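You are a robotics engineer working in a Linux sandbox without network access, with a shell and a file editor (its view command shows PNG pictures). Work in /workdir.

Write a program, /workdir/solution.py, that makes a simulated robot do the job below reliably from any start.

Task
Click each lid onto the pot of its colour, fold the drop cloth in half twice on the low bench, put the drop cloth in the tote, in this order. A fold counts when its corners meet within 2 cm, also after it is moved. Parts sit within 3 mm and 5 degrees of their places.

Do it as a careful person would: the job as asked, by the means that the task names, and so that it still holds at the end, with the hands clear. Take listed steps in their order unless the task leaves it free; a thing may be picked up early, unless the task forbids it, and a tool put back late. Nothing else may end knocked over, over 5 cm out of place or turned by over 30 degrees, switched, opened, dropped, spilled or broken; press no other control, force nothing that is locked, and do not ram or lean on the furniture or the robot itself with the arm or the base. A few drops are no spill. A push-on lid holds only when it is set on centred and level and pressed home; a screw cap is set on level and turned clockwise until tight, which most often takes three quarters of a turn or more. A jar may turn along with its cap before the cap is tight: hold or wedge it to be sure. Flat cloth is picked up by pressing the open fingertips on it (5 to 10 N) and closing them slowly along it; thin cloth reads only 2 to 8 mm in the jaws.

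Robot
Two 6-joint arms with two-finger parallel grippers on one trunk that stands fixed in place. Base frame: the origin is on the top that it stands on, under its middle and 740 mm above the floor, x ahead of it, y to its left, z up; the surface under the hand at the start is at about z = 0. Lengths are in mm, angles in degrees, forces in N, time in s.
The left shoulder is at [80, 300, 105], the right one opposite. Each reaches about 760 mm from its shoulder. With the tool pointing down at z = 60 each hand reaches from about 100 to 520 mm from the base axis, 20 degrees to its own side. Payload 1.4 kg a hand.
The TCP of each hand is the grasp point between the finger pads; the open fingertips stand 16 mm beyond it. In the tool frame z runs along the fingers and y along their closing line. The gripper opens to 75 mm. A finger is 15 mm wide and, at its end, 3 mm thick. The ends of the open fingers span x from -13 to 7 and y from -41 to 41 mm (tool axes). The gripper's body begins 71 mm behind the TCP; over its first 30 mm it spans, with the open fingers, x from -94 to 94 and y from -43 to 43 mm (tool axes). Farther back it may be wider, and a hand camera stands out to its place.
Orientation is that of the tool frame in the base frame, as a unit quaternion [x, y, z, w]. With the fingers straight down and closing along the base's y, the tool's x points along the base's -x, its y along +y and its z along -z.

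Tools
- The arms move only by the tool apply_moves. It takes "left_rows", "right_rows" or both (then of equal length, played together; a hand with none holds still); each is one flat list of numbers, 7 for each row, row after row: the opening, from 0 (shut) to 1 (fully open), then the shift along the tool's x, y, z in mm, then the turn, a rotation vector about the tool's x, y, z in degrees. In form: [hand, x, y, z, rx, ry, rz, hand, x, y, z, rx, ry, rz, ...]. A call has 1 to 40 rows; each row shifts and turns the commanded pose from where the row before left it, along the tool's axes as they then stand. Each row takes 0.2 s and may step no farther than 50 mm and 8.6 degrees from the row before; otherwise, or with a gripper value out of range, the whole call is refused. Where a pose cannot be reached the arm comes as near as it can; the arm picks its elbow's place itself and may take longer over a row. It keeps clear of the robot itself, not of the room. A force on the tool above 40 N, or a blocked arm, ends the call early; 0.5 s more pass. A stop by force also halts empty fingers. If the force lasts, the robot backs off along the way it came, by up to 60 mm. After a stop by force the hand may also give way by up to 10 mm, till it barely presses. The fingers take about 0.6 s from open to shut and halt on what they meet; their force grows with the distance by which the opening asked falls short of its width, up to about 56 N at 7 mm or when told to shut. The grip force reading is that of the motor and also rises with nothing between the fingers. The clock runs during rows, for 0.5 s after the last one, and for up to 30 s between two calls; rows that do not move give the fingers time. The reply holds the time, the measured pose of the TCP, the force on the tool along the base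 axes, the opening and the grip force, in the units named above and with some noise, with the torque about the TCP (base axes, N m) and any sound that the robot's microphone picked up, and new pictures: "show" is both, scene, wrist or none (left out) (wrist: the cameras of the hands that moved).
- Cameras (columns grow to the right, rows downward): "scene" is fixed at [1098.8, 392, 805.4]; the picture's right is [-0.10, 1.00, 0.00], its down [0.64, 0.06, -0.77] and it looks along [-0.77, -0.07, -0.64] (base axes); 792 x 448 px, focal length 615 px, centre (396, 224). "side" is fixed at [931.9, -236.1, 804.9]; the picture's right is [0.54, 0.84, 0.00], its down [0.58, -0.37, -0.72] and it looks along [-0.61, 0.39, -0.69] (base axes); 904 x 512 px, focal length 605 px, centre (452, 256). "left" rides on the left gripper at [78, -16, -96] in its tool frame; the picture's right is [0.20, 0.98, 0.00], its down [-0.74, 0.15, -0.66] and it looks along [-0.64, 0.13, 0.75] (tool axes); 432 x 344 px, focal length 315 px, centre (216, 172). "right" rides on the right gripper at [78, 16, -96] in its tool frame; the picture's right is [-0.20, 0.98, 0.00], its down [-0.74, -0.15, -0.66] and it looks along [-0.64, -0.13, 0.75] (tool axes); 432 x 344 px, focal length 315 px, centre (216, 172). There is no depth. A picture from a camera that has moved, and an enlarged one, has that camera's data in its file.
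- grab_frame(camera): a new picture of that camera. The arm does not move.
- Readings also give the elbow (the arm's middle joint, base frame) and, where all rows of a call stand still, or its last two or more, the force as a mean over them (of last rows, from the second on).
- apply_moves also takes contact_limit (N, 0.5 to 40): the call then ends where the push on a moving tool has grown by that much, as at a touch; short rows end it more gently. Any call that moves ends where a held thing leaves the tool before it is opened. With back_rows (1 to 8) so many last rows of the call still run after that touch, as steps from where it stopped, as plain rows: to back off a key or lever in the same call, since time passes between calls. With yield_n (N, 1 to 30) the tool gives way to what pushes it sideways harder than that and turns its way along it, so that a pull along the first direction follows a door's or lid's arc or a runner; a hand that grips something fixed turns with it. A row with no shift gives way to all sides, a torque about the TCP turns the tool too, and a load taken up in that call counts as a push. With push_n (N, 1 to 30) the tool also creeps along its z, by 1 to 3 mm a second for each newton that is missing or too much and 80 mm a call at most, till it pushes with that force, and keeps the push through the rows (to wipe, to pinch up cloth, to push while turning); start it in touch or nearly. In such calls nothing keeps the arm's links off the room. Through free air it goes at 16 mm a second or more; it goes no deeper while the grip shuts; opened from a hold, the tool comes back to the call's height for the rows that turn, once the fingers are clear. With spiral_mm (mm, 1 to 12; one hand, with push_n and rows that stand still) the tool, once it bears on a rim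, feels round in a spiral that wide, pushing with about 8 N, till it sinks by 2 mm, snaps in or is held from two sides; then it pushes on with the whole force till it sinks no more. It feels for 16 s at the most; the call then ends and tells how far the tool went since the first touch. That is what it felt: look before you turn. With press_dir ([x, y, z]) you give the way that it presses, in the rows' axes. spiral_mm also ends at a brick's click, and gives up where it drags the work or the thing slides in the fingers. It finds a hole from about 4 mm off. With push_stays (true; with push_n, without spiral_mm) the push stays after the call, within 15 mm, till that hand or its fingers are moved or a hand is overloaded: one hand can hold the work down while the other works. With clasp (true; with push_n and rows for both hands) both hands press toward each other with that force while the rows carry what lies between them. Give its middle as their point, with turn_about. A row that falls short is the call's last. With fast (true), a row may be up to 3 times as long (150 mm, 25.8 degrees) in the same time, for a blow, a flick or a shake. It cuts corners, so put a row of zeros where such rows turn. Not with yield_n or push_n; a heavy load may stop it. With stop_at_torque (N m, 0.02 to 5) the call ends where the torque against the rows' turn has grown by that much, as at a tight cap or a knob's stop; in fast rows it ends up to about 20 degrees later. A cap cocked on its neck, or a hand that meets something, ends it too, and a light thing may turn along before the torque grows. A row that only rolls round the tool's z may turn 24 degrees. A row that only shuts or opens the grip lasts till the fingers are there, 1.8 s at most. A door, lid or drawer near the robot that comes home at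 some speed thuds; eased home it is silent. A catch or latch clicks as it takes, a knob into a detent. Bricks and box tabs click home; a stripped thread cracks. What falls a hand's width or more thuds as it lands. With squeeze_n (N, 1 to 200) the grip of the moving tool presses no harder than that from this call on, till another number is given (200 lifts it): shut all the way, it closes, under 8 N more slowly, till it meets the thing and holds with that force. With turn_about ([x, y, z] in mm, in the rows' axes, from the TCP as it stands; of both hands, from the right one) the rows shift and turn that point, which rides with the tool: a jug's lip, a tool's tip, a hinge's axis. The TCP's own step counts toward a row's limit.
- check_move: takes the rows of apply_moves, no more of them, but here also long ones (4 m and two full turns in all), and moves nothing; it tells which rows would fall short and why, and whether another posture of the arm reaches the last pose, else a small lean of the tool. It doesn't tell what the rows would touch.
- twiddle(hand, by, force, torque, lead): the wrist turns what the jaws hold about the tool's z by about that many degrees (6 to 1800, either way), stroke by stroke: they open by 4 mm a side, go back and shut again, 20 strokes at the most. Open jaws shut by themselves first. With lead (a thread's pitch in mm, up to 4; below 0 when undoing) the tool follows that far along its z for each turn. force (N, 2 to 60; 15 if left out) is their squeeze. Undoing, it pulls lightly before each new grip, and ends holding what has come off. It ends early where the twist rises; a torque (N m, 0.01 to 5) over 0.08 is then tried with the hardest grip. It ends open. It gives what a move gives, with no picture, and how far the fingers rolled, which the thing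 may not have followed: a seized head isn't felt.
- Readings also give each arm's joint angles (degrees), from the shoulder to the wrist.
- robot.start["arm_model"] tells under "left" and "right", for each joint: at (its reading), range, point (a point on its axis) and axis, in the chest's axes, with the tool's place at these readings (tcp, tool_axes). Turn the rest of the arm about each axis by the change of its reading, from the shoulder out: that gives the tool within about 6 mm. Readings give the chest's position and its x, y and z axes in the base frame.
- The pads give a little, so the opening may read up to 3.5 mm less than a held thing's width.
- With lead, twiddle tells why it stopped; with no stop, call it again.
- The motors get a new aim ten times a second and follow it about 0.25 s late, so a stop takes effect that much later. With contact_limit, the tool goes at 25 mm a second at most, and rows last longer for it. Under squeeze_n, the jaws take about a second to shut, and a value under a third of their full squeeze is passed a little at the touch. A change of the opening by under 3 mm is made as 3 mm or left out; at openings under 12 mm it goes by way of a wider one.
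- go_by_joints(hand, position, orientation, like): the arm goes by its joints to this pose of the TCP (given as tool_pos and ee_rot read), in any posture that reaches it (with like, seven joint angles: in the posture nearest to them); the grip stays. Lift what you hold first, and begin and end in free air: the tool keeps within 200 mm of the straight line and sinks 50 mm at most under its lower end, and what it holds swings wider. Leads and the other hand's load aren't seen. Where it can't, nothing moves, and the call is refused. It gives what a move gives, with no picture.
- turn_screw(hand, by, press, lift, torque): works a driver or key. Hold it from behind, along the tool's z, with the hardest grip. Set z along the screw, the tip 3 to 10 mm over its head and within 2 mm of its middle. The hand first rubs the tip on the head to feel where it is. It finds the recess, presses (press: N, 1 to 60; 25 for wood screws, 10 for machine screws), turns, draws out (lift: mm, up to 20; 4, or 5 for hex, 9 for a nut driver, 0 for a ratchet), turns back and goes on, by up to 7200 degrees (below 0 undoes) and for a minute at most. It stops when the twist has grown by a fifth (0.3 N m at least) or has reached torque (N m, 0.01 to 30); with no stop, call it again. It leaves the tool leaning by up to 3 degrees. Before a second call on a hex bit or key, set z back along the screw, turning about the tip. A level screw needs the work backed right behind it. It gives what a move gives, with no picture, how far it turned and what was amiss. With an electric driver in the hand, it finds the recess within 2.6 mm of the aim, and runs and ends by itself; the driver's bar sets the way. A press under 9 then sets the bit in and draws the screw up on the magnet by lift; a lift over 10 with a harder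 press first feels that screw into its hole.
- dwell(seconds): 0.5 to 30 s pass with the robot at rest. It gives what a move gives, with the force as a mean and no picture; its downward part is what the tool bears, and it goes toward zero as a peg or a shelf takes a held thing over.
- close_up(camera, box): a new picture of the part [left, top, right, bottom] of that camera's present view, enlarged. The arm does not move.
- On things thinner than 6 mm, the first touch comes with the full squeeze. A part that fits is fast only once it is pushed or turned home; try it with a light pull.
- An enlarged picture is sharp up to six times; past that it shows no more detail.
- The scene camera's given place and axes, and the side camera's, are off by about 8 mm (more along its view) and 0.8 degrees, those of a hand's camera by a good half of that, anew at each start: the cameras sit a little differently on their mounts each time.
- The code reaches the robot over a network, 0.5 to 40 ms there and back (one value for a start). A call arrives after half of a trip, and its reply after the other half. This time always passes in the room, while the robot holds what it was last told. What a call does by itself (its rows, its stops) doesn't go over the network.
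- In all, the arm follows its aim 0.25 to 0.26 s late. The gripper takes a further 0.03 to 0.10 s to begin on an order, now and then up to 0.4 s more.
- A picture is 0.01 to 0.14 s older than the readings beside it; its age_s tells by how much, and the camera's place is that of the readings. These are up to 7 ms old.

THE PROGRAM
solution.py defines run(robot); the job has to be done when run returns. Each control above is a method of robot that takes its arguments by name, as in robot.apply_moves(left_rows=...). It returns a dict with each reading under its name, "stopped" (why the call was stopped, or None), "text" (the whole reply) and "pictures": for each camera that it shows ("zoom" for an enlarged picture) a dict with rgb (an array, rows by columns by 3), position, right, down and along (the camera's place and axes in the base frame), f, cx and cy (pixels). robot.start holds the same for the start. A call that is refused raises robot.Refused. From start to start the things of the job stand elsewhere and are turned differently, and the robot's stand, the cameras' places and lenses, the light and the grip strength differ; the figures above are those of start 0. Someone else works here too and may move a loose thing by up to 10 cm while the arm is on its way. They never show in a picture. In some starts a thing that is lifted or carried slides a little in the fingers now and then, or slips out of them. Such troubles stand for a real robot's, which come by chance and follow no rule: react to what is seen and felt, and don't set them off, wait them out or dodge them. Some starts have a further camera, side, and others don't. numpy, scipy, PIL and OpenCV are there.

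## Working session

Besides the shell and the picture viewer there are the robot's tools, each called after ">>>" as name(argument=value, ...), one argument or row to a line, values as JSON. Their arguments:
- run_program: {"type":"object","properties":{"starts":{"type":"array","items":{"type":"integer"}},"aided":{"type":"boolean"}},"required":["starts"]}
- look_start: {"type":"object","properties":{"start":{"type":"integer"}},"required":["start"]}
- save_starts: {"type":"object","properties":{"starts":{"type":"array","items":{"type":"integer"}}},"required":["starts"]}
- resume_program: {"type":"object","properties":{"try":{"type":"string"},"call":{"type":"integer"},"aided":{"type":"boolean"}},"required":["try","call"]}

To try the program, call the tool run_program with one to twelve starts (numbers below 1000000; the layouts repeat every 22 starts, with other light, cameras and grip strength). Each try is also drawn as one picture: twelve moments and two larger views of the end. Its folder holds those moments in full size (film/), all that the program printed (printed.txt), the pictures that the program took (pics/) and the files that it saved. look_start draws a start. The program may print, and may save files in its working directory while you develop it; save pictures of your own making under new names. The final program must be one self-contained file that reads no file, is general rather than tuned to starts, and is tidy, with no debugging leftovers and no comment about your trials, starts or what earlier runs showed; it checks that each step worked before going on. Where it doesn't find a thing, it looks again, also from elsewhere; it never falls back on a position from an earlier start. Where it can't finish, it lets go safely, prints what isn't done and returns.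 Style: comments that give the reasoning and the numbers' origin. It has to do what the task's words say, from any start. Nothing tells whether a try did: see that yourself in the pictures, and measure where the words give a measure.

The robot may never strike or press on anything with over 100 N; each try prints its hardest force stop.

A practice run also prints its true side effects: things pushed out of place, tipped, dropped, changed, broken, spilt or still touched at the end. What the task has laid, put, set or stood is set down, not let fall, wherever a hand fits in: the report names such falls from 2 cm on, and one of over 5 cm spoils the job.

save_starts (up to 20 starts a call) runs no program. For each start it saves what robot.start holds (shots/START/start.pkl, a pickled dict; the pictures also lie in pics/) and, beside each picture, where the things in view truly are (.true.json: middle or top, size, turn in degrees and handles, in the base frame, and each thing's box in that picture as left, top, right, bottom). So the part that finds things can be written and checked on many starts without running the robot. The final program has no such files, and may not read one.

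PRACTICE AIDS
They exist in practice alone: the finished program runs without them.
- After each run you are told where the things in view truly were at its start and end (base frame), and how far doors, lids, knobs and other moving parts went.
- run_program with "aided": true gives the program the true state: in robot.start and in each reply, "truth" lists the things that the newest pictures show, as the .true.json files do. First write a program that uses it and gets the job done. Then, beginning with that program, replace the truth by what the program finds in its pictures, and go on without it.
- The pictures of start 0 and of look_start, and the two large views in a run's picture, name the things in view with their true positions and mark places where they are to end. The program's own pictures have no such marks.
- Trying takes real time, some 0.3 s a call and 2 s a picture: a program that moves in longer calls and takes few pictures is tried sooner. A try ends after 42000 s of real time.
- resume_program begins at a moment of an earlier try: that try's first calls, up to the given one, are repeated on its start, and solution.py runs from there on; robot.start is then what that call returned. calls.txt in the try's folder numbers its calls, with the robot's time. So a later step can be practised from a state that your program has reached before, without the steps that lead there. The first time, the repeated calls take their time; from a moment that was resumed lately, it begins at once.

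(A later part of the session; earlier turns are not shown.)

View /workdir/view/a.png

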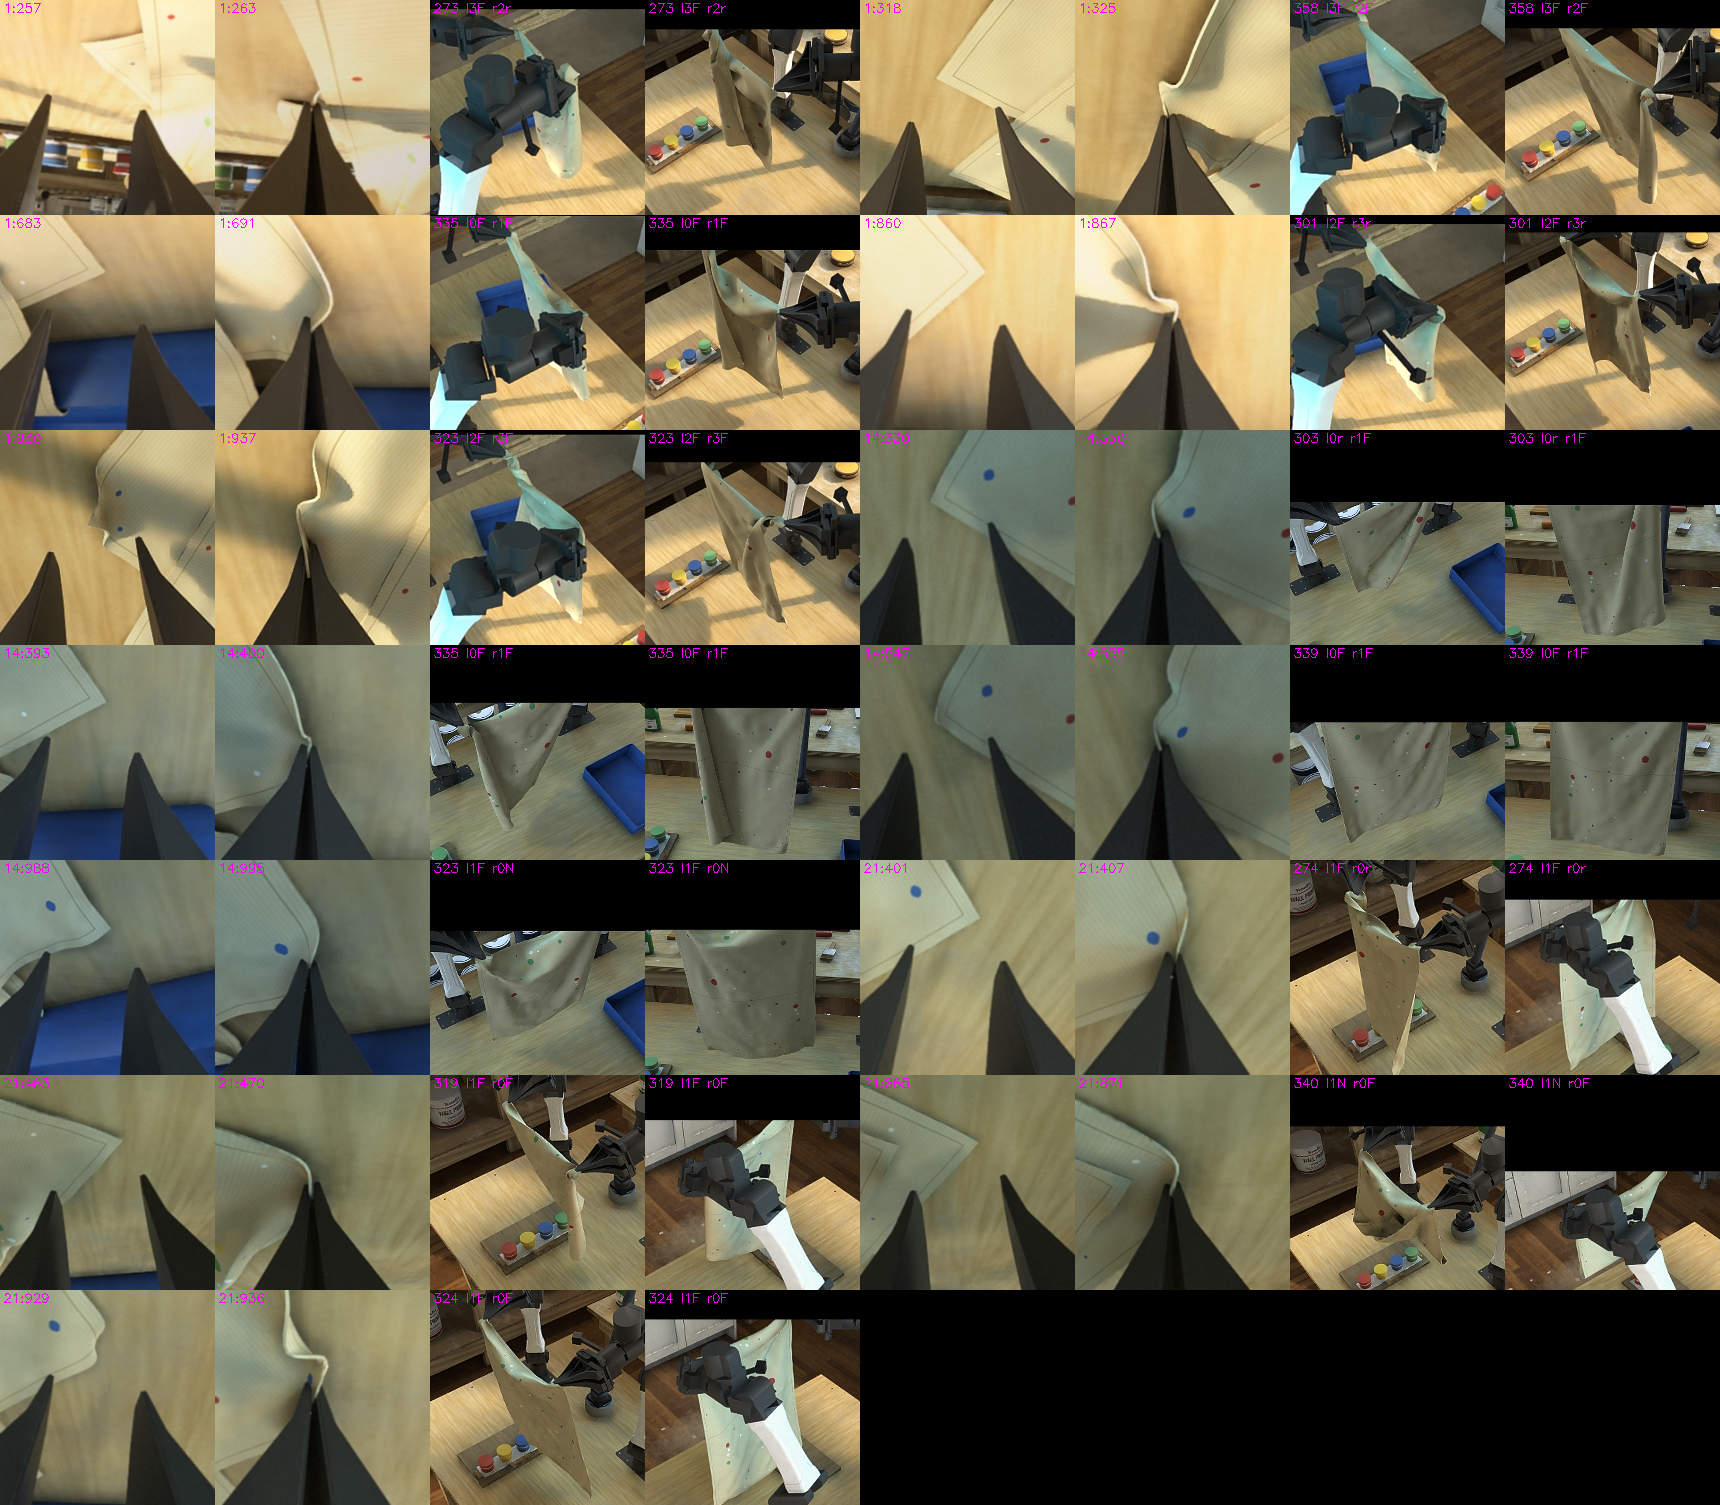

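```bash
cd /workdir; python3 dev/ov.py 085 | sed -E 's/\|[0-9]+ (placed|creep|patted|folded|side|dragged|squared)[^|]*//g' | cut -c1-700; diff bak/src_085/h_spread.py src/h_spread.py | grep '^<' | cut -c1-140 | tail -75
```

```text
== 085_start0 111 span 530 l2r r0N|141 span 329 l1F r0N|178 span 582 l2F r0N|209 span 334 l2F r3F|268 span 346 l2N r3N|303 span 587 l1N r3N|336 span 345 l2F r3N|383 span 588 l1F r3N|413 span 317 l1F r0F|450@751 !! the cloth was not carried through: stopped in row 9 (righ|489 span 579 l1F r3N|520 span 319 l1F r0F|578 span 323 l1N r0N|613 span 596 l2N r0N|643 span 324 l1F r0N|679 span 587 l2F r0N|703@1181 !! no corner of the cloth lies flat
== 085_start1 117 span 470 l0r r2r|149 span 285 l0r r1F|191 span 557 l0r r2F|215@385 !! no corner of the cloth lies flat|244 span 472 l0r r2F|284 span 318 l3F r2F|301 put|332 nipped l0F r1F|459 scooped l3r|462 stow 1 l3r|465 stow 2 l3r|468 stow 3 l3r|471 stow 4 l1r|474 stow 5 l3r|477 stow 6 l3r|488 stowed
== 085_start10 118 span 402 l2N r0r|145@235 !! no corner of the cloth lies flat|180 span 597 l2N r0N|212 span 354 l2N r3F|237@394 !! no corner of the cloth lies flat|271 span 563 l2N r0r|303 span 360 l2N r3F|339 span 495 l2N r0F|342@580 !! the cloth was not carried through: stopped in row 15 (rig|411 span 550 l1r r3N|441 span 312 l1r r0F|486 span 591 l1r r3F|520 span 329 l2F r3F|581 put|608 nipped l1F r0F|751 span 333 l1F r0N|788 span 594 l2F r0N|819 span 339 l2F r3F|837 put|865 nipped l1F r0F|917@1514 !! the cloth lies out of the left hand's reach
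== 085_start12 109 span 593 l2N r0r|158 span 425 l3N r0r|185@305 !! no corner of the cloth lies flat|255 span 445 l0r r2r|297 span 424 l1N r2r|321@518 !! no corner of the cloth lies flat|386 span 569 l3N r1r|417 span 329 l0F r1r|444@722 !! no corner of the cloth lies flat|509 span 513 l3N r1N|540 span 325 l0F r1N|580 span 573 l3F r1N|612 span 336 l3F r2F|629 put|668 nipped l0F r1F|793 scooped l2r|796 stow 1 l2r|799 stow 2 l2r|802 stow 3 l2r|805 stow 4 l1r|808 stow 5 l1r|811 stow 6 l0r|816 drawn l0r|821 drawn l0r|828 stowed
== 085_start13 113 span 412 l0r r2r|158 span 494 l1N r2r|203 span 481 l0N r2r|227@375 !! no corner of the cloth lies flat|302 span 462 l2r r0r|333 span 358 l3F r0r|357@582 !! no corner of the cloth lies flat|434 span 373 l0r r2r|482 span 530 l0N r2r|512 span 238 l3F r2r|551 span 526 l0F r2r|582 span 329 l0F r1F|599 put|627 nipped l3F r2F|757 scooped l2r|760 stow 1 l2r|763 stow 2 l2r|766 stow 3 l2r|769 stow 4 l0r|772 stow 5 l2r|775 stow 6 l2r|786 stowed
== 085_start14 112 span 438 l0r r2r|144 span 320 l0r r1F|168@298 !! no corner of the cloth lies flat|229 span 579 l0r r2N|259 span 298 l0r r1F|300 span 574 l0r r2F|331 span 333 l3F r2F|367 put|395 nipped l0F r1F|526 scooped l3r|529 stow 1 l3r|532 stow 2 l3r|535 stow 3 l3r|538 stow 4 l3r|541 stow 5 l3r|544 stow 6 l3r|555 stowed
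== 085_start15 137 span 542 l2r r0r|167 span 322 l1F r0r|214 span 583 l2F r0r|244 span 333 l2F r3F|279 put|307 nipped l1F r0F|446 scooped l0r|449 stow 1 l0r|452 stow 2 l0r|455 stow 3 l0r|458 stow 4 l0r|461 stow 5 l0r|464 stow 6 l0r|475 stowed
== 085_start19 120 span 502 l0r r2N|151 span 334 l3F r2N|186 span 587 l0F r2N|216 span 324 l0F r1F|233 put|260 nipped l3F r2F|383 scooped l1r|386 stow 1 l1r|389 stow 2 l1r|392 stow 3 l1r|395 stow 4 l1r|398 stow 5 l1r|401 stow 6 l1r|412 stowed
== 085_start3 142 span 459 l0r r2N|172 span 304 l3F r2N|210 span 585 l0F r2N|242 span 331 l0F r1F|259 put|287 nipped l3F r2F|399@620 !! a corner of the cloth is not to be had|454 span 503 l0N r2N|500 span 464 l1N r2N|524@814 !! no corner of the cloth lies flat|566 span 554 l0r r2N|598 span 303 l3F r2N|634 span 589 l0F r2N|664 span 331 l0F r1F|744 put|772 nipped l3F r2F|926 scooped l1r|929 stow 1 l1r|932 stow 2 l1r|935 stow 3 l1r|938 stow 4 l3r|941 stow 5 l3r|944 stow 6 l3r|949 drawn l3r|954 drawn l3r|961 stowed
== 085_start5 123 span 572 l2N r0r|153 span 320 l2N r3F|177@311 !! no corner of the cloth lies flat|212 span 570 l2N r0r|244 span 345 l2N r3F|279 span 583 l2N r0F|310 span 315 l1F r0F|337 put|365 nipped l2F r3F|508 span 325 l2N r3F|549 span 592 l2N r0F|580 span 317 l1F r0F|617 put|647 nipped l2F r3F|802 scooped l1r|805 stow 1 l1r|808 stow 2 l1r|811 stow 3 l1r|814 stow 4 l1r|817 stow 5 l2r|820 stow 6 l1r|831 stowed
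== 085_start6 114 span 518 l0r r2r|157 span 401 l0r r3N|181@301 !! no corner of the cloth lies flat|241 span 532 l3r r1N|269 span 246 l3r r2F|318 span 501 l3r r1N|362 span 421 l3r r0N|386@630 !! no corner of the cloth lies flat|447 span 485 l2r r0N|491 span 477 l2r r1N|515@834 !! no corner of the cloth lies flat|596 span 325 l0r r3r|620@993 !! no corner of the cloth lies flat|688 span 450 l3r r0N|732 span 437 l3r r1N|759@1210 !! no corner of the cloth lies flat
== 085_start7 124 span 393 l0N r2r|168 span 424 l1N r2r|192@338 !! no corner of the cloth lies flat|260 span 461 l1r r2r|305 span 462 l0N r2r|332@565 !! no corner of the cloth lies flat|408 span 574 l1r r3N|449 span 337 l2F r3N|486 span 594 l1F r3N|516 span 332 l1F r0F|533 put|564 nipped l2F r3F|687 scooped l0r|690 stow 1 l0r|693 stow 2 l0r|696 stow 3 l0r|699 stow 4 l0r|702 stow 5 l2r|705 stow 6 l2r|710 drawn l2r|715 drawn l2r|722 stowed
<     bisector; let go, the corner comes to lie at held from them."""
<     def __init__(self, inset, opening, held, yaw=0.0, tilt=0.0):
<         self.inset, self.opening, self.held, self.yaw, self.tilt = inset, opening, held, yaw, tilt
<         return corner.place + self.inset * along(corner.inward)
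< def nip(layers, side):
<     the corner up to it. That brings the layers' corners together, and they drop flat again."""
<     return Pinch(11.5, 41, 24, side * 90 * DEG, layers * 2 * DEG)
<     def chart(self, shot, centre, half=150, step=1.25):
<         return Chart(shot, at_height(centre, 0), half, self.room, step)
<         place = pinch.place(corner)
<         tool = from_rotvec(np.cross(along(corner.inward), UP) * pinch.tilt) @ tool
<         if self.room_for_fingers(place, tool, arm.opening) > 8 and self.squeeze_on(arm, place, tool):
<         holders = [arm for arm in (self.near, self.far) if arm.hold]
<         for arm in sorted(holders, key=lambda arm: (arm.hold.fit, arm.hold.neat)):
<             raise Trouble("the cloth is not in sight")
<         raise Trouble("no end of the cloth is to be had")
<     def regrip(self, taker, holds, inward, wanted):
<         """Drags a hanging corner onto the bench, where it lies flat; one hand lets go and takes
<         it. holds: how far across and up from that corner each hand is."""
<         frame = self.plan_flap(taker, holds, inward)
<         see(self, 'hang')
<         toward = np.sign(holds[taker][0] - holds[self.other(taker)][0])
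<         places = [frame(-25), frame(80, -70 * toward), frame(0, 110 * toward), frame(-90, -50 * toward),
<                   frame(60, 210 * toward)]
<         corner = self.take_corner(taker, places, lambda corner: wanted(corner, frame))
<         if not corner:
<         note('landed', (corner.place - frame(0)) @ turn(2, frame.yaw), wanted(corner, frame))
<         return wanted(corner, frame)
< 
<     def take_flap(self, taker, span, edge):
<         """One hand takes the corner that a short edge joins to the other hand's. That edge hangs
<         at right angles to a held long edge, else at the angle that the span leaves it. Raising
<         the taker lifts the other corners off the bench, and brings the far hand nearer."""
<         keeper, way = self.other(taker), 1 if taker is self.near else -1
<         if edge and span < LONG + 10:
<             angle, tilt, length = 90 * DEG, 20 * DEG, SHORT - 11
<         else:
<             angle = np.arccos(np.clip(SHORT / (span + 30), SHORT / DIAGONAL, 0.77))
<             tilt, length = (8 if taker is self.near else 20) * DEG, SHORT - 25  # a round ridge
<         holds = {keeper: length * np.array([-way * np.cos(angle - tilt), np.sin(angle - tilt)])}
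<         holds[taker] = holds[keeper] + max(span - 25, 230) * np.array([way * np.cos(tilt), np.sin(tilt)])
<         self.regrip(taker, holds, way * (angle - tilt - 45 * DEG), lambda corner, frame: (
<             norm(corner.place - taker.dropped) > 110 and norm(corner.place - keeper.tip) < SHORT + 25))
<     def take_lower_corner(self, taker, span):
<         """A fit hand changes to the corner at the end of its long edge. Laid down, that one shows
<         its other face, so the new hold is fit as well, and diagonal to the other hand's."""
<         way, fit = 1 if taker is self.far else -1, taker.hold.fit
<         holds = {taker: (0, LONG - 11), self.other(taker): (way * max(span - 15, 230), LONG - 11)}
<         meant = self.regrip(taker, holds, way * 45 * DEG,
<                             lambda corner, frame: norm(corner.place - frame(20)) < 130)
<         taker.hold.fit = fit and meant
<         """From the cloth as it lies or is held to its hanging untwisted by a short edge. A hand
<         that takes a short edge's other end is fit by that; the hand that waits is not changed."""
<         far, near = self.far, self.near
<         if not (far.hold or near.hold):
<         least, fresh = 250, None
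<         if not (far.hold and near.hold):
<             least = np.clip(self.take_tail(near if near.hold else far) - 130, 230, 450)
<             see(self, 'tail %d' % least)
<             short = span < SHORT + 50
<             if short and fresh:
<                 fresh.hold.fit = True
<             fit = [arm for arm in (near, far) if arm.hold.fit]
<             if short and len(fit) == 2:
<                 return
<             if short:
<                 self.take_lower_corner(fit[0] if fit else near, span)
<                 fresh = None
<             else:
<                 edge, fresh = fresh is not None, far if near.hold.fit else near
<                 self.take_flap(fresh, span, edge)
<             least = np.clip(norm(near.tip - far.tip) - 50, 250, 420)
```

```bash
cd /workdir; sh dev/f.sh 103_start3 468 609 190 | grep -v -E "stack|pressed|pat |# placed|# near" | cut -c1-165 | head -40; cd dev; python3 hv.py 6 290 103_start3:497-548 103_start21:638-690
```

```text
468: lower right [246.9 98.9 1. ] ([239.4 84.4] in 25 hems [3. 2.9])
468: strain 11.48 planned 10.82
475: placed right [2.2 2. 1.6] yaw off 1.57 inset [19. 0.5 0. ] lower ([237.8 85.7] in 24 hems [3. 2.4]) clear 39.23
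479: placed left [ 2.4 -0.8 -1.2] yaw off 7.14 inset [19. -4.4 0. ] lower ([375.5 417. ] in -72 hems [3. 3.]) clear 30.84
486: ## folded t=847 [[359,421,13],[249,97,11],[250,81,2],[353,409,1]] []
497: ## patted t=862 [[359,419,13],[233,97,10],[235,79,1],[351,410,1]] []
503: top fit 0.96 [95.8]
503: # measured [0. 1.4 0. ] left tip [13. 11.3 86.9] o 74.50 {0: [7,3,12],3: [12,-8,0]}
507: top fit 0.97 [86.3 79.3 97. 97. 72.4]
507: # measured [ 9.2 14.1 0. ] left tip [14.6 0.1 84. ] o 74.50 {1: [15,19,9],2: [7,2,0]}
510: pinch left ([230.7 75.1] in 29 hems [2.9 2.1]) yaw -64.42 lean 10.00
516: shut [250.4 97.5 2.5] 1.80 52.90
517: # shut left tip [28.1 10.2 1.6] o 1.80 {1: [31,12,20],2: [4,2,0]}
521: placed left [ 0.2 -0. -0.2] yaw off -3.24 inset [22. 10.3 0. ] lower ([230.4 68.3] in 32 hems [0.8 2.4]) clear 37.27
529: pinch left ([224.3 71.1] in 28 hems [3. 2.9]) yaw -61.42 lean 10.00
536: shut [243.6 92.5 2.5] 2.10 8.20
537: # shut left tip [26.8 9.6 1.3] o 2.10 {1: [30,10,20],2: [7,1,1]}
539: behind 2067.2832 of 2275
543: placed left [ 0. -0.3 -0.6] yaw off -0.89 inset [22. 9.9 0. ] lower ([222.1 69.3] in 30 hems [1.5 3. ]) clear 36.90
551: pinch left ([214.9 71.6] in 24 hems [3. 3.]) yaw -62.02 lean 10.00
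557: shut [236. 91.3 2.6] 2.10 10.10
558: # shut left tip [27.5 9.2 1.6] o 2.10 {1: [31,2,22],2: [4,0,0]}
560: behind 2466.9443 of 2652
564: placed left [-1.3 0.6 -1.1] yaw off -4.70 inset [22. 9.3 0. ] lower ([211.2 64. ] in 29 hems [2. 3.]) clear 36.48
572: pinch left ([200.2 58.9] in 27 hems [3. 3.]) yaw -65.62 lean 10.00
579: shut [219.9 78.7 2.8] 1.80 52.70
580: # shut left tip [26.6 8.6 1.9] o 1.80 {1: [29,11,24],2: [5,6,0]}
584: placed left [-0.4 -1.4 -0.9] yaw off -1.33 inset [22. 8.7 0. ] lower ([195. 57.1] in 29 hems [1.5 3. ]) clear 36.65
592: pinch left ([185.1 48.6] in 28 hems [3. 3.]) yaw -62.92 lean 10.00
599: shut [203.6 68.9 2.9] 3.80 6.10
600: # shut left tip [26.1 9. 1.9] o 3.80 {1: [29,19,24],2: [28,8,0]}
602: behind 11.895632 of 2357
609: TROUBLE the cloth lies out of the right hand's reach 
26
```

View /workdir/view/a.png

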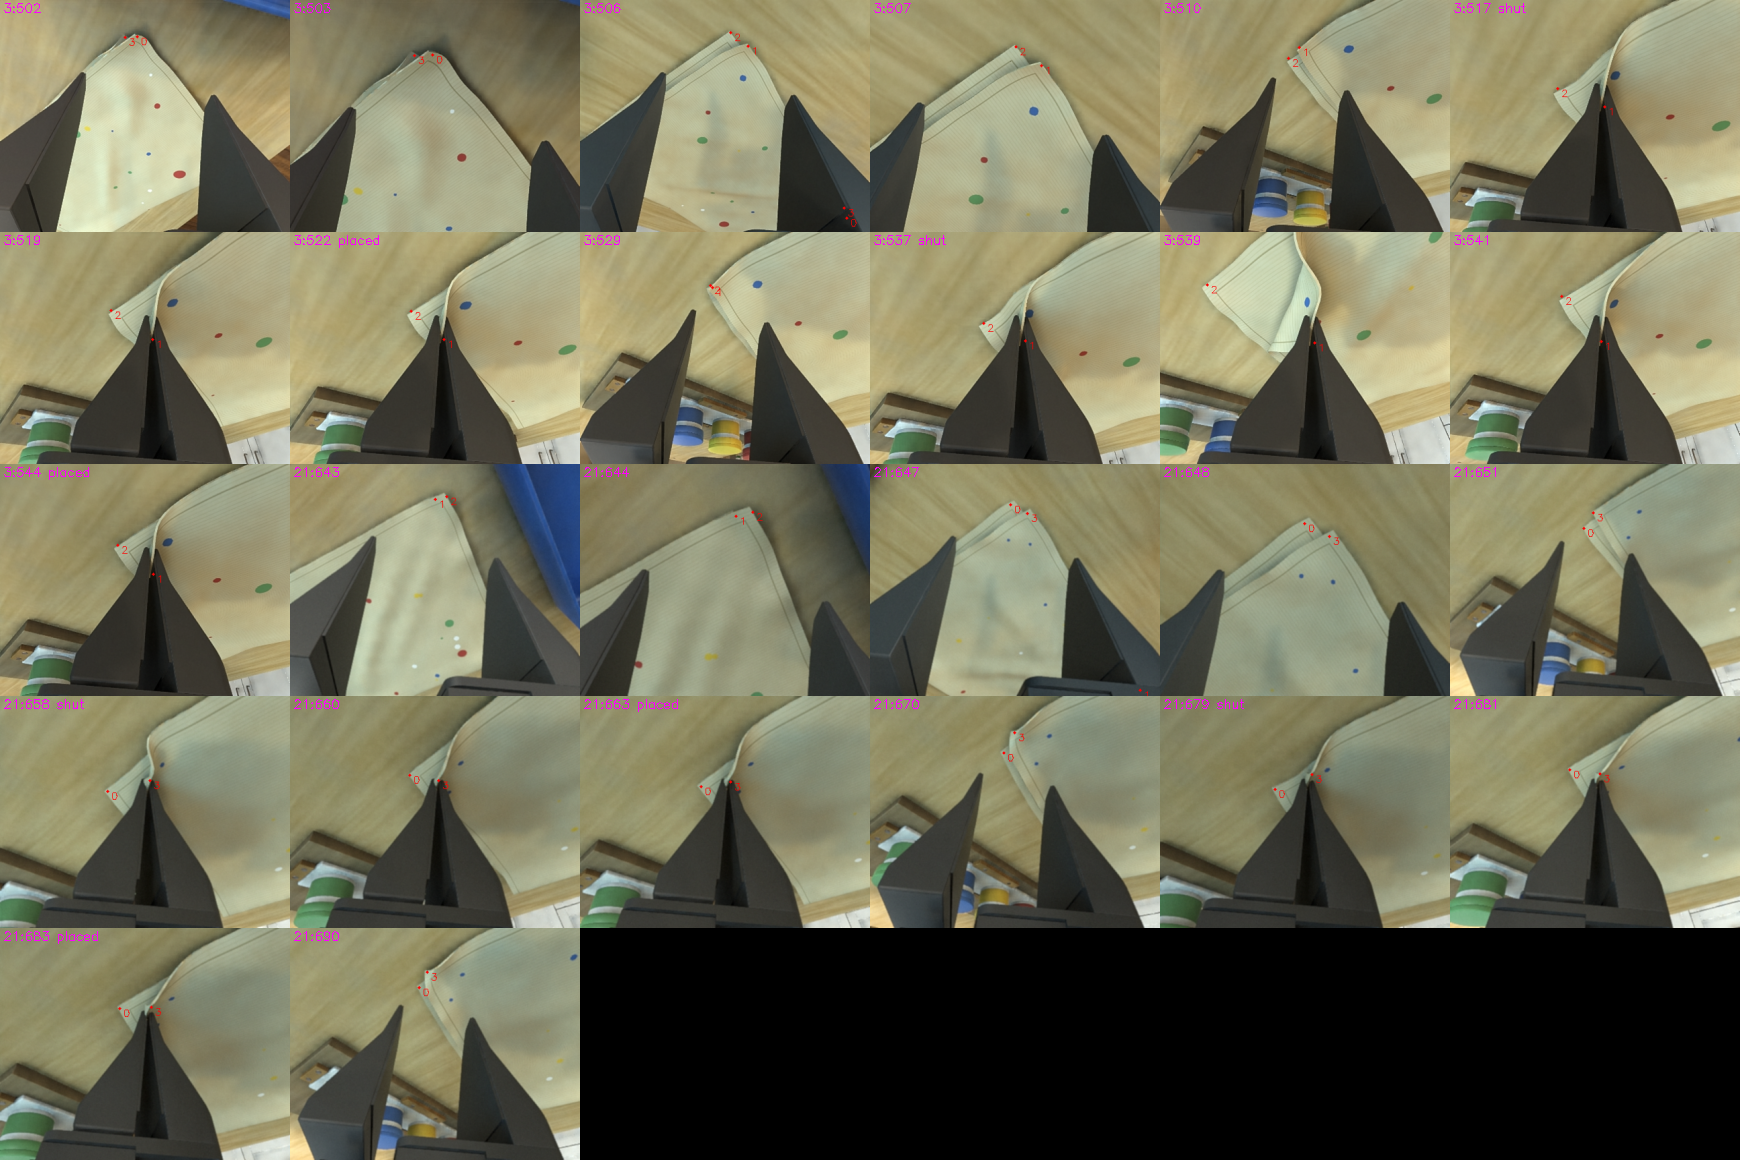

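```bash
cd /workdir; for a in "103_start3 507 609" "103_start21 648 782" "103_start14 704 750" "103_start6 882 931"; do echo $a; sh dev/f.sh $a 190 | grep -E "pinch|pressed|# shut|behind" | sed -E 's/^[0-9]+: (pressed|# shut|behind)/\1/; s/pinch (.)[a-z]* \(.*\) yaw/\1 yaw/' | tr '\n' ' ' | sed -E 's/ ([0-9]+:) (.) yaw/\n\1 \2 yaw/g'; echo; done; cat src/b_motion.py | sed -n '1,200p'
```

```text
103_start3 507 609
510: l yaw -64.42 lean 10.00 pressed [-1. 3.5 0.1] [0.5,0.1,9.9] level 3.55 # shut left tip [28.1 10.2 1.6] o 1.80 {1: [31,12,20],2: [4,2,0]}
529: l yaw -61.42 lean 10.00 pressed [-1.6 1.8 0.7] [-0.5,1.3,6.8] level 4.23 # shut left tip [26.8 9.6 1.3] o 2.10 {1: [30,10,20],2: [7,1,1]} behind 2067.2832 of 2275
551: l yaw -62.02 lean 10.00 pressed [0.4 1.4 0.7] [1.0,-0.2,10.7] level 4.25 # shut left tip [27.5 9.2 1.6] o 2.10 {1: [31,2,22],2: [4,0,0]} behind 2466.9443 of 2652
572: l yaw -65.62 lean 10.00 pressed [-1. 1.5 1.1] [1.4,0.0,10.3] level 4.34 # shut left tip [26.6 8.6 1.9] o 1.80 {1: [29,11,24],2: [5,6,0]}
592: l yaw -62.92 lean 10.00 pressed [-0.9 2. 1.3] [1.3,0.4,10.3] level 4.51 # shut left tip [26.1 9. 1.9] o 3.80 {1: [29,19,24],2: [28,8,0]} behind 11.895632 of 2357 
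103_start21 648 782
651: l yaw -55.64 lean 5.00 pressed [-4.1 3.3 -2.9] [-0.1,-0.2,6.1] level 3.39 # shut left tip [31.4 9.5 -1.5] o 1.90 {0: [6,-1,0],3: [32,14,6]}
670: l yaw -49.64 lean 5.00 pressed [-1. -0.1 -2.3] [-0.1,0.4,3.4] level 4.35 # shut left tip [29.3 6.7 -1.2] o 1.70 {0: [10,-4,0],3: [30,13,2]}
690: l yaw -51.21 lean 5.00 pressed [-1.4 3.4 -2.4] [-1.3,0.5,9.5] level 4.33 # shut left tip [30.6 9.8 -1.5] o 1.90 {0: [13,-6,7],3: [32,11,2]}
708: l yaw -52.71 lean 0.00 pressed [-0.4 2. -2.2] [-0.9,0.7,7.6] level 4.41 # shut left tip [33.8 9.1 -1.3] o 2.10 {0: [35,-4,10],3: [35,5,4]} behind 2.755178 of 2863
721: r yaw 29.36 lean 35.00 pressed [-1.9 1.4 -1.7] [-2.7,-2.9,8.1] level 3.93
733: r yaw 29.36 lean 35.00 pressed [-1.2 -1.4 -2. ] [-2.2,-0.6,7.8] level 3.49
745: r yaw 29.36 lean 35.00 pressed [-0.9 -2.2 -1.6] [-1.9,-0.9,8.0] level 3.73
759: r yaw 29.36 lean 35.00 pressed [-2.2 -1.6 -1.8] [-3.4,-2.2,7.6] level 3.32
772: r yaw 29.36 lean 35.00 pressed [-0.9 -0.9 -1.6] [-0.3,-0.5,9.4] level 3.57 
103_start14 704 750
707: r yaw 78.13 lean 10.00 pressed [-1.8 -0.4 2.9] [-0.7,-1.6,8.3] level -3.82 # shut right tip [ 31.7 -12.9 3.8] o 1.90 {0: [34,-2,9],3: [36,-20,24]}
727: r yaw 70.71 lean 10.00 pressed [ 1.1 -1.4 3.5] [0.7,-1.7,11.7] level -4.28 # shut right tip [36.4 -8.1 5. ] o 2.10 {0: [41,-8,2],3: [39,-21,31]} behind 2.0399032 of 3027
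740: l yaw -11.87 lean 5.00 pressed [-5.2 1.4 -9.2] [-0.6,-0.6,7.5] level -3.80 # shut left tip [25. -6.5 -5.2] o 2.40 {} 
103_start6 882 931
885: r yaw 50.68 lean 10.00 pressed [ 0.2 -0.7 0.9] [0.7,0.4,9.2] level -3.89 # shut right tip [31.1 -9. 2.6] o 1.80 {0: [13,-13,0],3: [29,-20,22]}
904: r yaw 48.05 lean 10.00 pressed [-0.5 -0.4 1.6] [0.3,0.1,9.0] level -4.40 # shut right tip [29. -8.9 3. ] o 2.50 {0: [27,-5,0],3: [26,-25,31]} behind 10.644164 of 2392
921: l yaw -37.88 lean 20.00 pressed [-1.1 0.8 -4.8] [-1.0,0.2,8.5] level -4.58 # shut left tip [22. 1.1 -1.5] o 2.00 {} 


# ----------------------------------------------------------------------------
# Moving the arms
# ----------------------------------------------------------------------------

ROW_SHIFT, ROW_TURN = 49.0, 8.4 * DEG  # just under what apply_moves allows


def joint_line(q0, q1):
    steps = int(np.abs(q1 - q0).max() / (1.5 * DEG)) + 2
    return np.linspace(q0, q1, steps)


def pose_line(pose0, pose1, steps=None):
    """Places and tool axes on the straight way between two poses."""
    (p0, r0), (p1, r1) = pose0, pose1
    rotvec = to_rotvec(r0.T @ r1)
    steps = steps or int(max(norm(p1 - p0) / 5, norm(rotvec) / (1.5 * DEG))) + 2
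    t = np.linspace(0, 1, steps)[:, None]
    return p0 + (p1 - p0) * t, r0 @ from_rotvec(rotvec * t)


def box_distance(points, centre, yaw, half):
    local = np.abs((points - centre) @ turn(2, yaw)) - half
    return norm(np.maximum(local, 0)) + np.minimum(local.max(-1), 0)


def post_distance(points, centre, radius, top):
    """Distance to an upright cylinder that stands on the bench."""
    out = norm(points[..., :2] - centre[:2]) - radius
    up = points[..., 2] - top
    return np.hypot(np.maximum(out, 0), np.maximum(up, 0)) + np.minimum(np.maximum(out, up), 0)


class Mover:
    """Plays paths of true joint angles, and knows what the arms may run into."""

    def __init__(self, robot):
        self.robot = robot
        self.reply = robot.start
        self.left, self.right = Arm("left", robot.start), Arm("right", robot.start)
        self.arms = (self.left, self.right)
        self.things = []  # each has a method distance(points)
        self.sounds = ""
        self.stop = None  # why the last move was cut short

    def other(self, arm):
        return self.right if arm is self.left else self.left

    # -- clearance ------------------------------------------------------------

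    def clearance(self, arm, q, opening=None, ignore=(), touch=0.0):
        """The arm's least gap to the things, the bench and the robot's fixed parts. The
        fingertips' gap to the bench counts as wider by touch."""
        q = np.nan_to_num(q)
        centres, radii = arm.bulk(q, opening)
        gap = centres[..., 2] + touch * (radii < 6)
        for thing in self.things:
            if thing not in ignore:
                gap = np.minimum(gap, thing.distance(centres))
        # The trunk is a post on a foot. A higher bench with bottles stands behind it. The
        # radii include the 25 mm or so by which check_move keeps off the robot's own parts.
        origin = np.zeros(3)
        gap = np.minimum(gap, post_distance(centres, origin, 85, 115))
        gap = np.minimum(gap, post_distance(centres, origin, 50, 1500))
        gap = np.minimum(gap, centres[..., 0] + 140)
        gap = np.minimum(gap, post_distance(centres, self.other(arm).base, 75, 170))
        own = post_distance(centres[..., LINK_SPHERES:, :], arm.base, 78, 170)
        upper = norm(centres[..., LINK_SPHERES:, None, :] - centres[..., None, 1:4, :])
        own = np.minimum(own, upper.min(-1) - 62)
        # The two spheres at the shoulder never leave the arm's own foot.
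        return np.minimum((gap - radii)[..., 2:].min(-1), (own - radii[LINK_SPHERES:]).min(-1))

    def gap_between(self, arm, q, q_other=None):
        """The least gap between this arm at q and the other one."""
        other = self.other(arm)
        a, ra = arm.bulk(np.nan_to_num(q))
        b, rb = other.bulk(other.q if q_other is None else np.nan_to_num(q_other))
        keep = (ra > 8) | (ra < 2)  # the fingers' middles add nothing here
        d = norm(a[..., keep, None, :] - b[..., None, keep, :]) - ra[keep, None] - rb[keep]
        return d.min((-1, -2)) - 30  # the robot refuses to bring its arms nearer

    def is_free(self, arm, q, gap=15.0, **options):
        q = np.asarray(q)
        free = np.atleast_1d(arm.room_in_joints(q) > 2.5 * DEG)
        q = np.atleast_2d(q)
        if free.any():
            free[free] = self.clearance(arm, q[free], **options) > gap
        if free.any():
            free[free] = self.gap_between(arm, q[free]) > 15
        return free

    # -- playing rows ---------------------------------------------------------

    def send(self, aims, grips=None, **options):
        """Takes each arm's aims, one a row. False if the robot stopped on the way."""
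        count = len(next(iter(aims.values())))
        poses = {arm: arm.forward(np.vstack([arm.aim, aims[arm]])) for arm in aims}
        rows = {arm: [] for arm in aims}
        stride = 3 if options.get("fast") else 1
        for k in range(count):
            steps = {arm: (p[k + 1] - p[k], to_rotvec(r[k].T @ r[k + 1]))
                     for arm, (p, r) in poses.items()}
            parts = int(max(max(norm(shift) / ROW_SHIFT, norm(rotvec) / ROW_TURN)
                            for shift, rotvec in steps.values()) / stride) + 1
            for arm, (shift, rotvec) in steps.items():
                if grips and arm in grips:
                    arm.grip = float(np.clip(grips[arm][k], 0, 1))
                for i in range(parts):
                    axes = poses[arm][1][k] @ from_rotvec(rotvec * i / parts)
                    rows[arm].append([arm.grip, *(shift @ axes / parts), *(rotvec / parts / DEG)])
        for first in range(0, len(next(iter(rows.values()))), 40):
            try:
                self.take(self.robot.apply_moves(**options, **{
                    arm.name + "_rows": np.round(rows[arm][first:first + 40], 4).ravel().tolist()
                    for arm in rows}))
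                short = "out of reach" in self.reply["text"]
                self.stop = self.reply["stopped"] or ("out of reach" if short else None)
            except self.robot.Refused as refusal:
                self.stop = str(refusal)
                note('refused', refusal)
            if self.stop:
                for arm in aims:
                    self.reset_aim(arm)
                return False
        for arm in aims:
            arm.aim = np.array(aims[arm][-1])
        return True

    def reset_aim(self, arm):
        """After a stop the robot's own aim is unknown. Going to where the hand is sets it."""
        try:
            self.take(self.robot.go_by_joints(
                hand=arm.name, position=self.reply[arm.name + "_tool_pos"],
                orientation=self.reply[arm.name + "_ee_rot"]))
        except self.robot.Refused:
            pass
        arm.aim, arm.lead = arm.reading.copy(), np.zeros(6)
        arm.push, arm.wound = np.zeros(3), np.zeros(6)

    def take(self, reply):
        self.reply = reply
        self.sounds += " ".join(line for line in reply["text"].split("\n") if "heard" in line)
        for arm in self.arms:
            arm.read(reply)

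    def follow(self, paths, speed=180.0, rest=0, ease=(2, 3)):
        """Plays paths of true joint angles (of equal length) together, at this speed of
        the TCP in mm/s, easing in and out over so many rows."""
        cost = 0
        for arm, path in paths.items():
            if arm.room_in_joints(path).min() < min(arm.room_in_joints(arm.q), 0) - 0.5 * DEG:
                raise Trouble(f"the {arm.name} arm cannot reach")
            place, tool = arm.forward(path)
            angle = norm(to_rotvec(np.swapaxes(tool[:-1], 1, 2) @ tool[1:]))
            angle = np.maximum(angle, np.abs(np.diff(path, axis=0)).max(1) / 1.5)
            cost = np.maximum(cost, np.maximum(norm(np.diff(place, axis=0)) / (0.2 * speed),
                                               angle / (DEG * np.clip(speed / 25, 3, 7.5))))
        cost = np.r_[0, np.cumsum(cost + 1e-9)]
        rows = np.arange(1, int(cost[-1] + sum(ease) / 2) + 1)
        pace = np.minimum(1, np.minimum(rows / ease[0], rows[::-1] / ease[1]))
        marks = np.cumsum(pace) / pace.sum() * cost[-1]
        marks = np.r_[marks, [marks[-1]] * rest]
        return self.send({arm: self.aims_for(arm, np.stack([np.interp(marks, cost, j) for j in path.T], 1))
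                          for arm, path in paths.items()})

    @staticmethod
    def aims_for(arm, path):
        """The motors' aims for these true joint angles. Each joint's leads by its friction."""
        wanted = arm.read_angles(path)
        trail = arm.friction(wanted)
        trail[:, 0] += BACKLASH
        now = arm.reading - [arm.slack, 0, 0, 0, 0, 0]
        # What friction and pressing do not explain of the present lag is sag; it holds nearby.
        sag = np.clip(arm.aim - arm.reading - arm.lead - arm.wound, -1.5 * DEG, 1.5 * DEG)
        leads = []
        for step, most in zip(np.diff(np.vstack([now, wanted]), axis=0), trail):
            # The lead builds up over the first half degree of a joint's travel.
            arm.lead = np.clip(arm.lead + 4 * step, -most, most)
            arm.slack = np.clip(arm.slack + 4 * step[0], -BACKLASH, BACKLASH)
            leads.append(arm.lead)
        fade = np.exp(-norm(wanted - now) / (40 * DEG))[:, None]
        arm.wound = arm.winding(path[-1])
        return np.clip(wanted + leads + sag * fade + arm.winding(path), arm.low, arm.high)

    def wait(self, arm, rows=2):
        return self.send({arm: [arm.aim] * rows})

    def set_jaws(self, openings, rows=1):
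        """Brings the jaws of these arms to these widths in so many rows."""
        grips = {arm: np.linspace(arm.grip, width / JAW, rows + 1)[1:]
                 for arm, width in openings.items()}
        return self.send({arm: [arm.aim] * rows for arm in openings}, grips)

    def straight(self, arm, place, tool=None, speed=120.0, rest=0):
        pose = arm.pose
        line = pose_line(pose, (place, pose[1] if tool is None else tool))
        return self.follow({arm: arm.inverse(*line)}, speed, rest)
```

```bash
cd /workdir; sh dev/f.sh 103_start21 716 750 150| head -24; sed -n '200,276p' src/b_motion.py | head -50; cd dev; python3 hv.py 5 340 103_start21:716-746 103_start14:707-749
```

```text
717: behind 2.755178 of 2863
721: stack 0.80 ([471.7 101.1] in 133 hems [0.6 2.5]) expected [463.2 107.6 1. ]
721: pinch right ([471.7 101.1] in 133 hems [0.6 2.5]) yaw 29.36 lean 35.00
725: pressed [-1.9 1.4 -1.7] [-2.7,-2.9,8.1] level 3.93
728: shut [463. 109.1 0.1] 0.00 1.00
733: stack 0.77 ([476.5 113.1] in 144 hems [0.2 3. ]) expected [463.2 107.6 1. ]
733: pinch right ([476.5 113.1] in 144 hems [0.2 3. ]) yaw 29.36 lean 35.00
737: pressed [-1.2 -1.4 -2. ] [-2.2,-0.6,7.8] level 3.49
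740: shut [463.4 121.5 0.2] 0.00 0.00
745: stack 0.85 ([478.7 115.6] in 144 hems [0.4 3. ]) expected [463.2 107.6 1. ]
745: pinch right ([478.7 115.6] in 144 hems [0.4 3. ]) yaw 29.36 lean 35.00

    def nudge(self, arm, shift):
        """A small, exact shift of the fingertips by the three big joints. A joint that turns
        back must first wind its spring through the friction; that is done in parts, so that
        it does not overshoot."""
        step = np.linalg.solve(arm.jacobian(arm.q, arm.tip)[:, :3], shift)
        step[np.abs(step) < 0.04 * DEG] = 0
        way, most = np.sign(step), arm.friction(arm.q)[:3] + [BACKLASH, 0, 0]
        wound = way * arm.lead[:3] / most
        lead = np.where(way == 0, arm.lead[:3], way * most * np.clip(wound + 0.25, 0.25, 1))
        start, before = arm.aim, arm.reading
        aim = start + np.r_[0.9 * step + lead - arm.lead[:3], 0, 0, 0]
        played = self.send({arm: [start + (aim - start) * t for t in (0.5, 0.85, 1, 1)]})
        moved = (arm.reading - before)[:3]
        slack = np.clip(arm.slack + moved[0], -BACKLASH, BACKLASH)
        moved[0] -= slack - arm.slack
        arm.slack = slack
        arm.lead[:3] = np.where(way * moved > 0.05 * DEG, way * most,
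                                np.clip(lead + 0.9 * step, -most, most))
        return played

    def settle(self, arm, tip, tolerance=1.5, tries=4):
        for _ in range(tries):
            error = tip - arm.tip
            pushing = norm(self.reply[arm.name + "_force"]) > 12
            if norm(error) < tolerance or pushing or not self.nudge(arm, error):
                break

    def bear(self, arm, force, rows=3):
        """Winds the joints' springs so that the fingertips push with just this force. A
        plain shift of the soft arm into the work would also drag it sideways."""
        rest, arm.push = arm.aim - arm.wound, force
        arm.wound = arm.winding(arm.q)
        return self.send({arm: np.linspace(arm.aim, rest + arm.wound, rows + 1)[1:]})

    # -- free travel ----------------------------------------------------------

    def route(self, arm, goal):
        """A clear path to the goal: the straight one in the joints, or over postures
        with the hand raised and drawn in."""
        start = arm.q

        def wide_enough(gaps, way):
            """25 mm, or near an end of the way as much as is there."""
            ends = np.minimum(gaps[0] + 0.1 * way, max(gaps[-1], 4) + 0.1 * (way[-1] - way))
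            return np.all(gaps > np.minimum(25, ends - 4))

        def raised(q, shoulder, elbow):
            pitch = min(-8 * DEG, q[1:4].sum() - (shoulder + elbow) * DEG)
            return np.r_[q[0], shoulder * DEG, elbow * DEG, pitch, 0.5 * q[4], q[5]]
13
```

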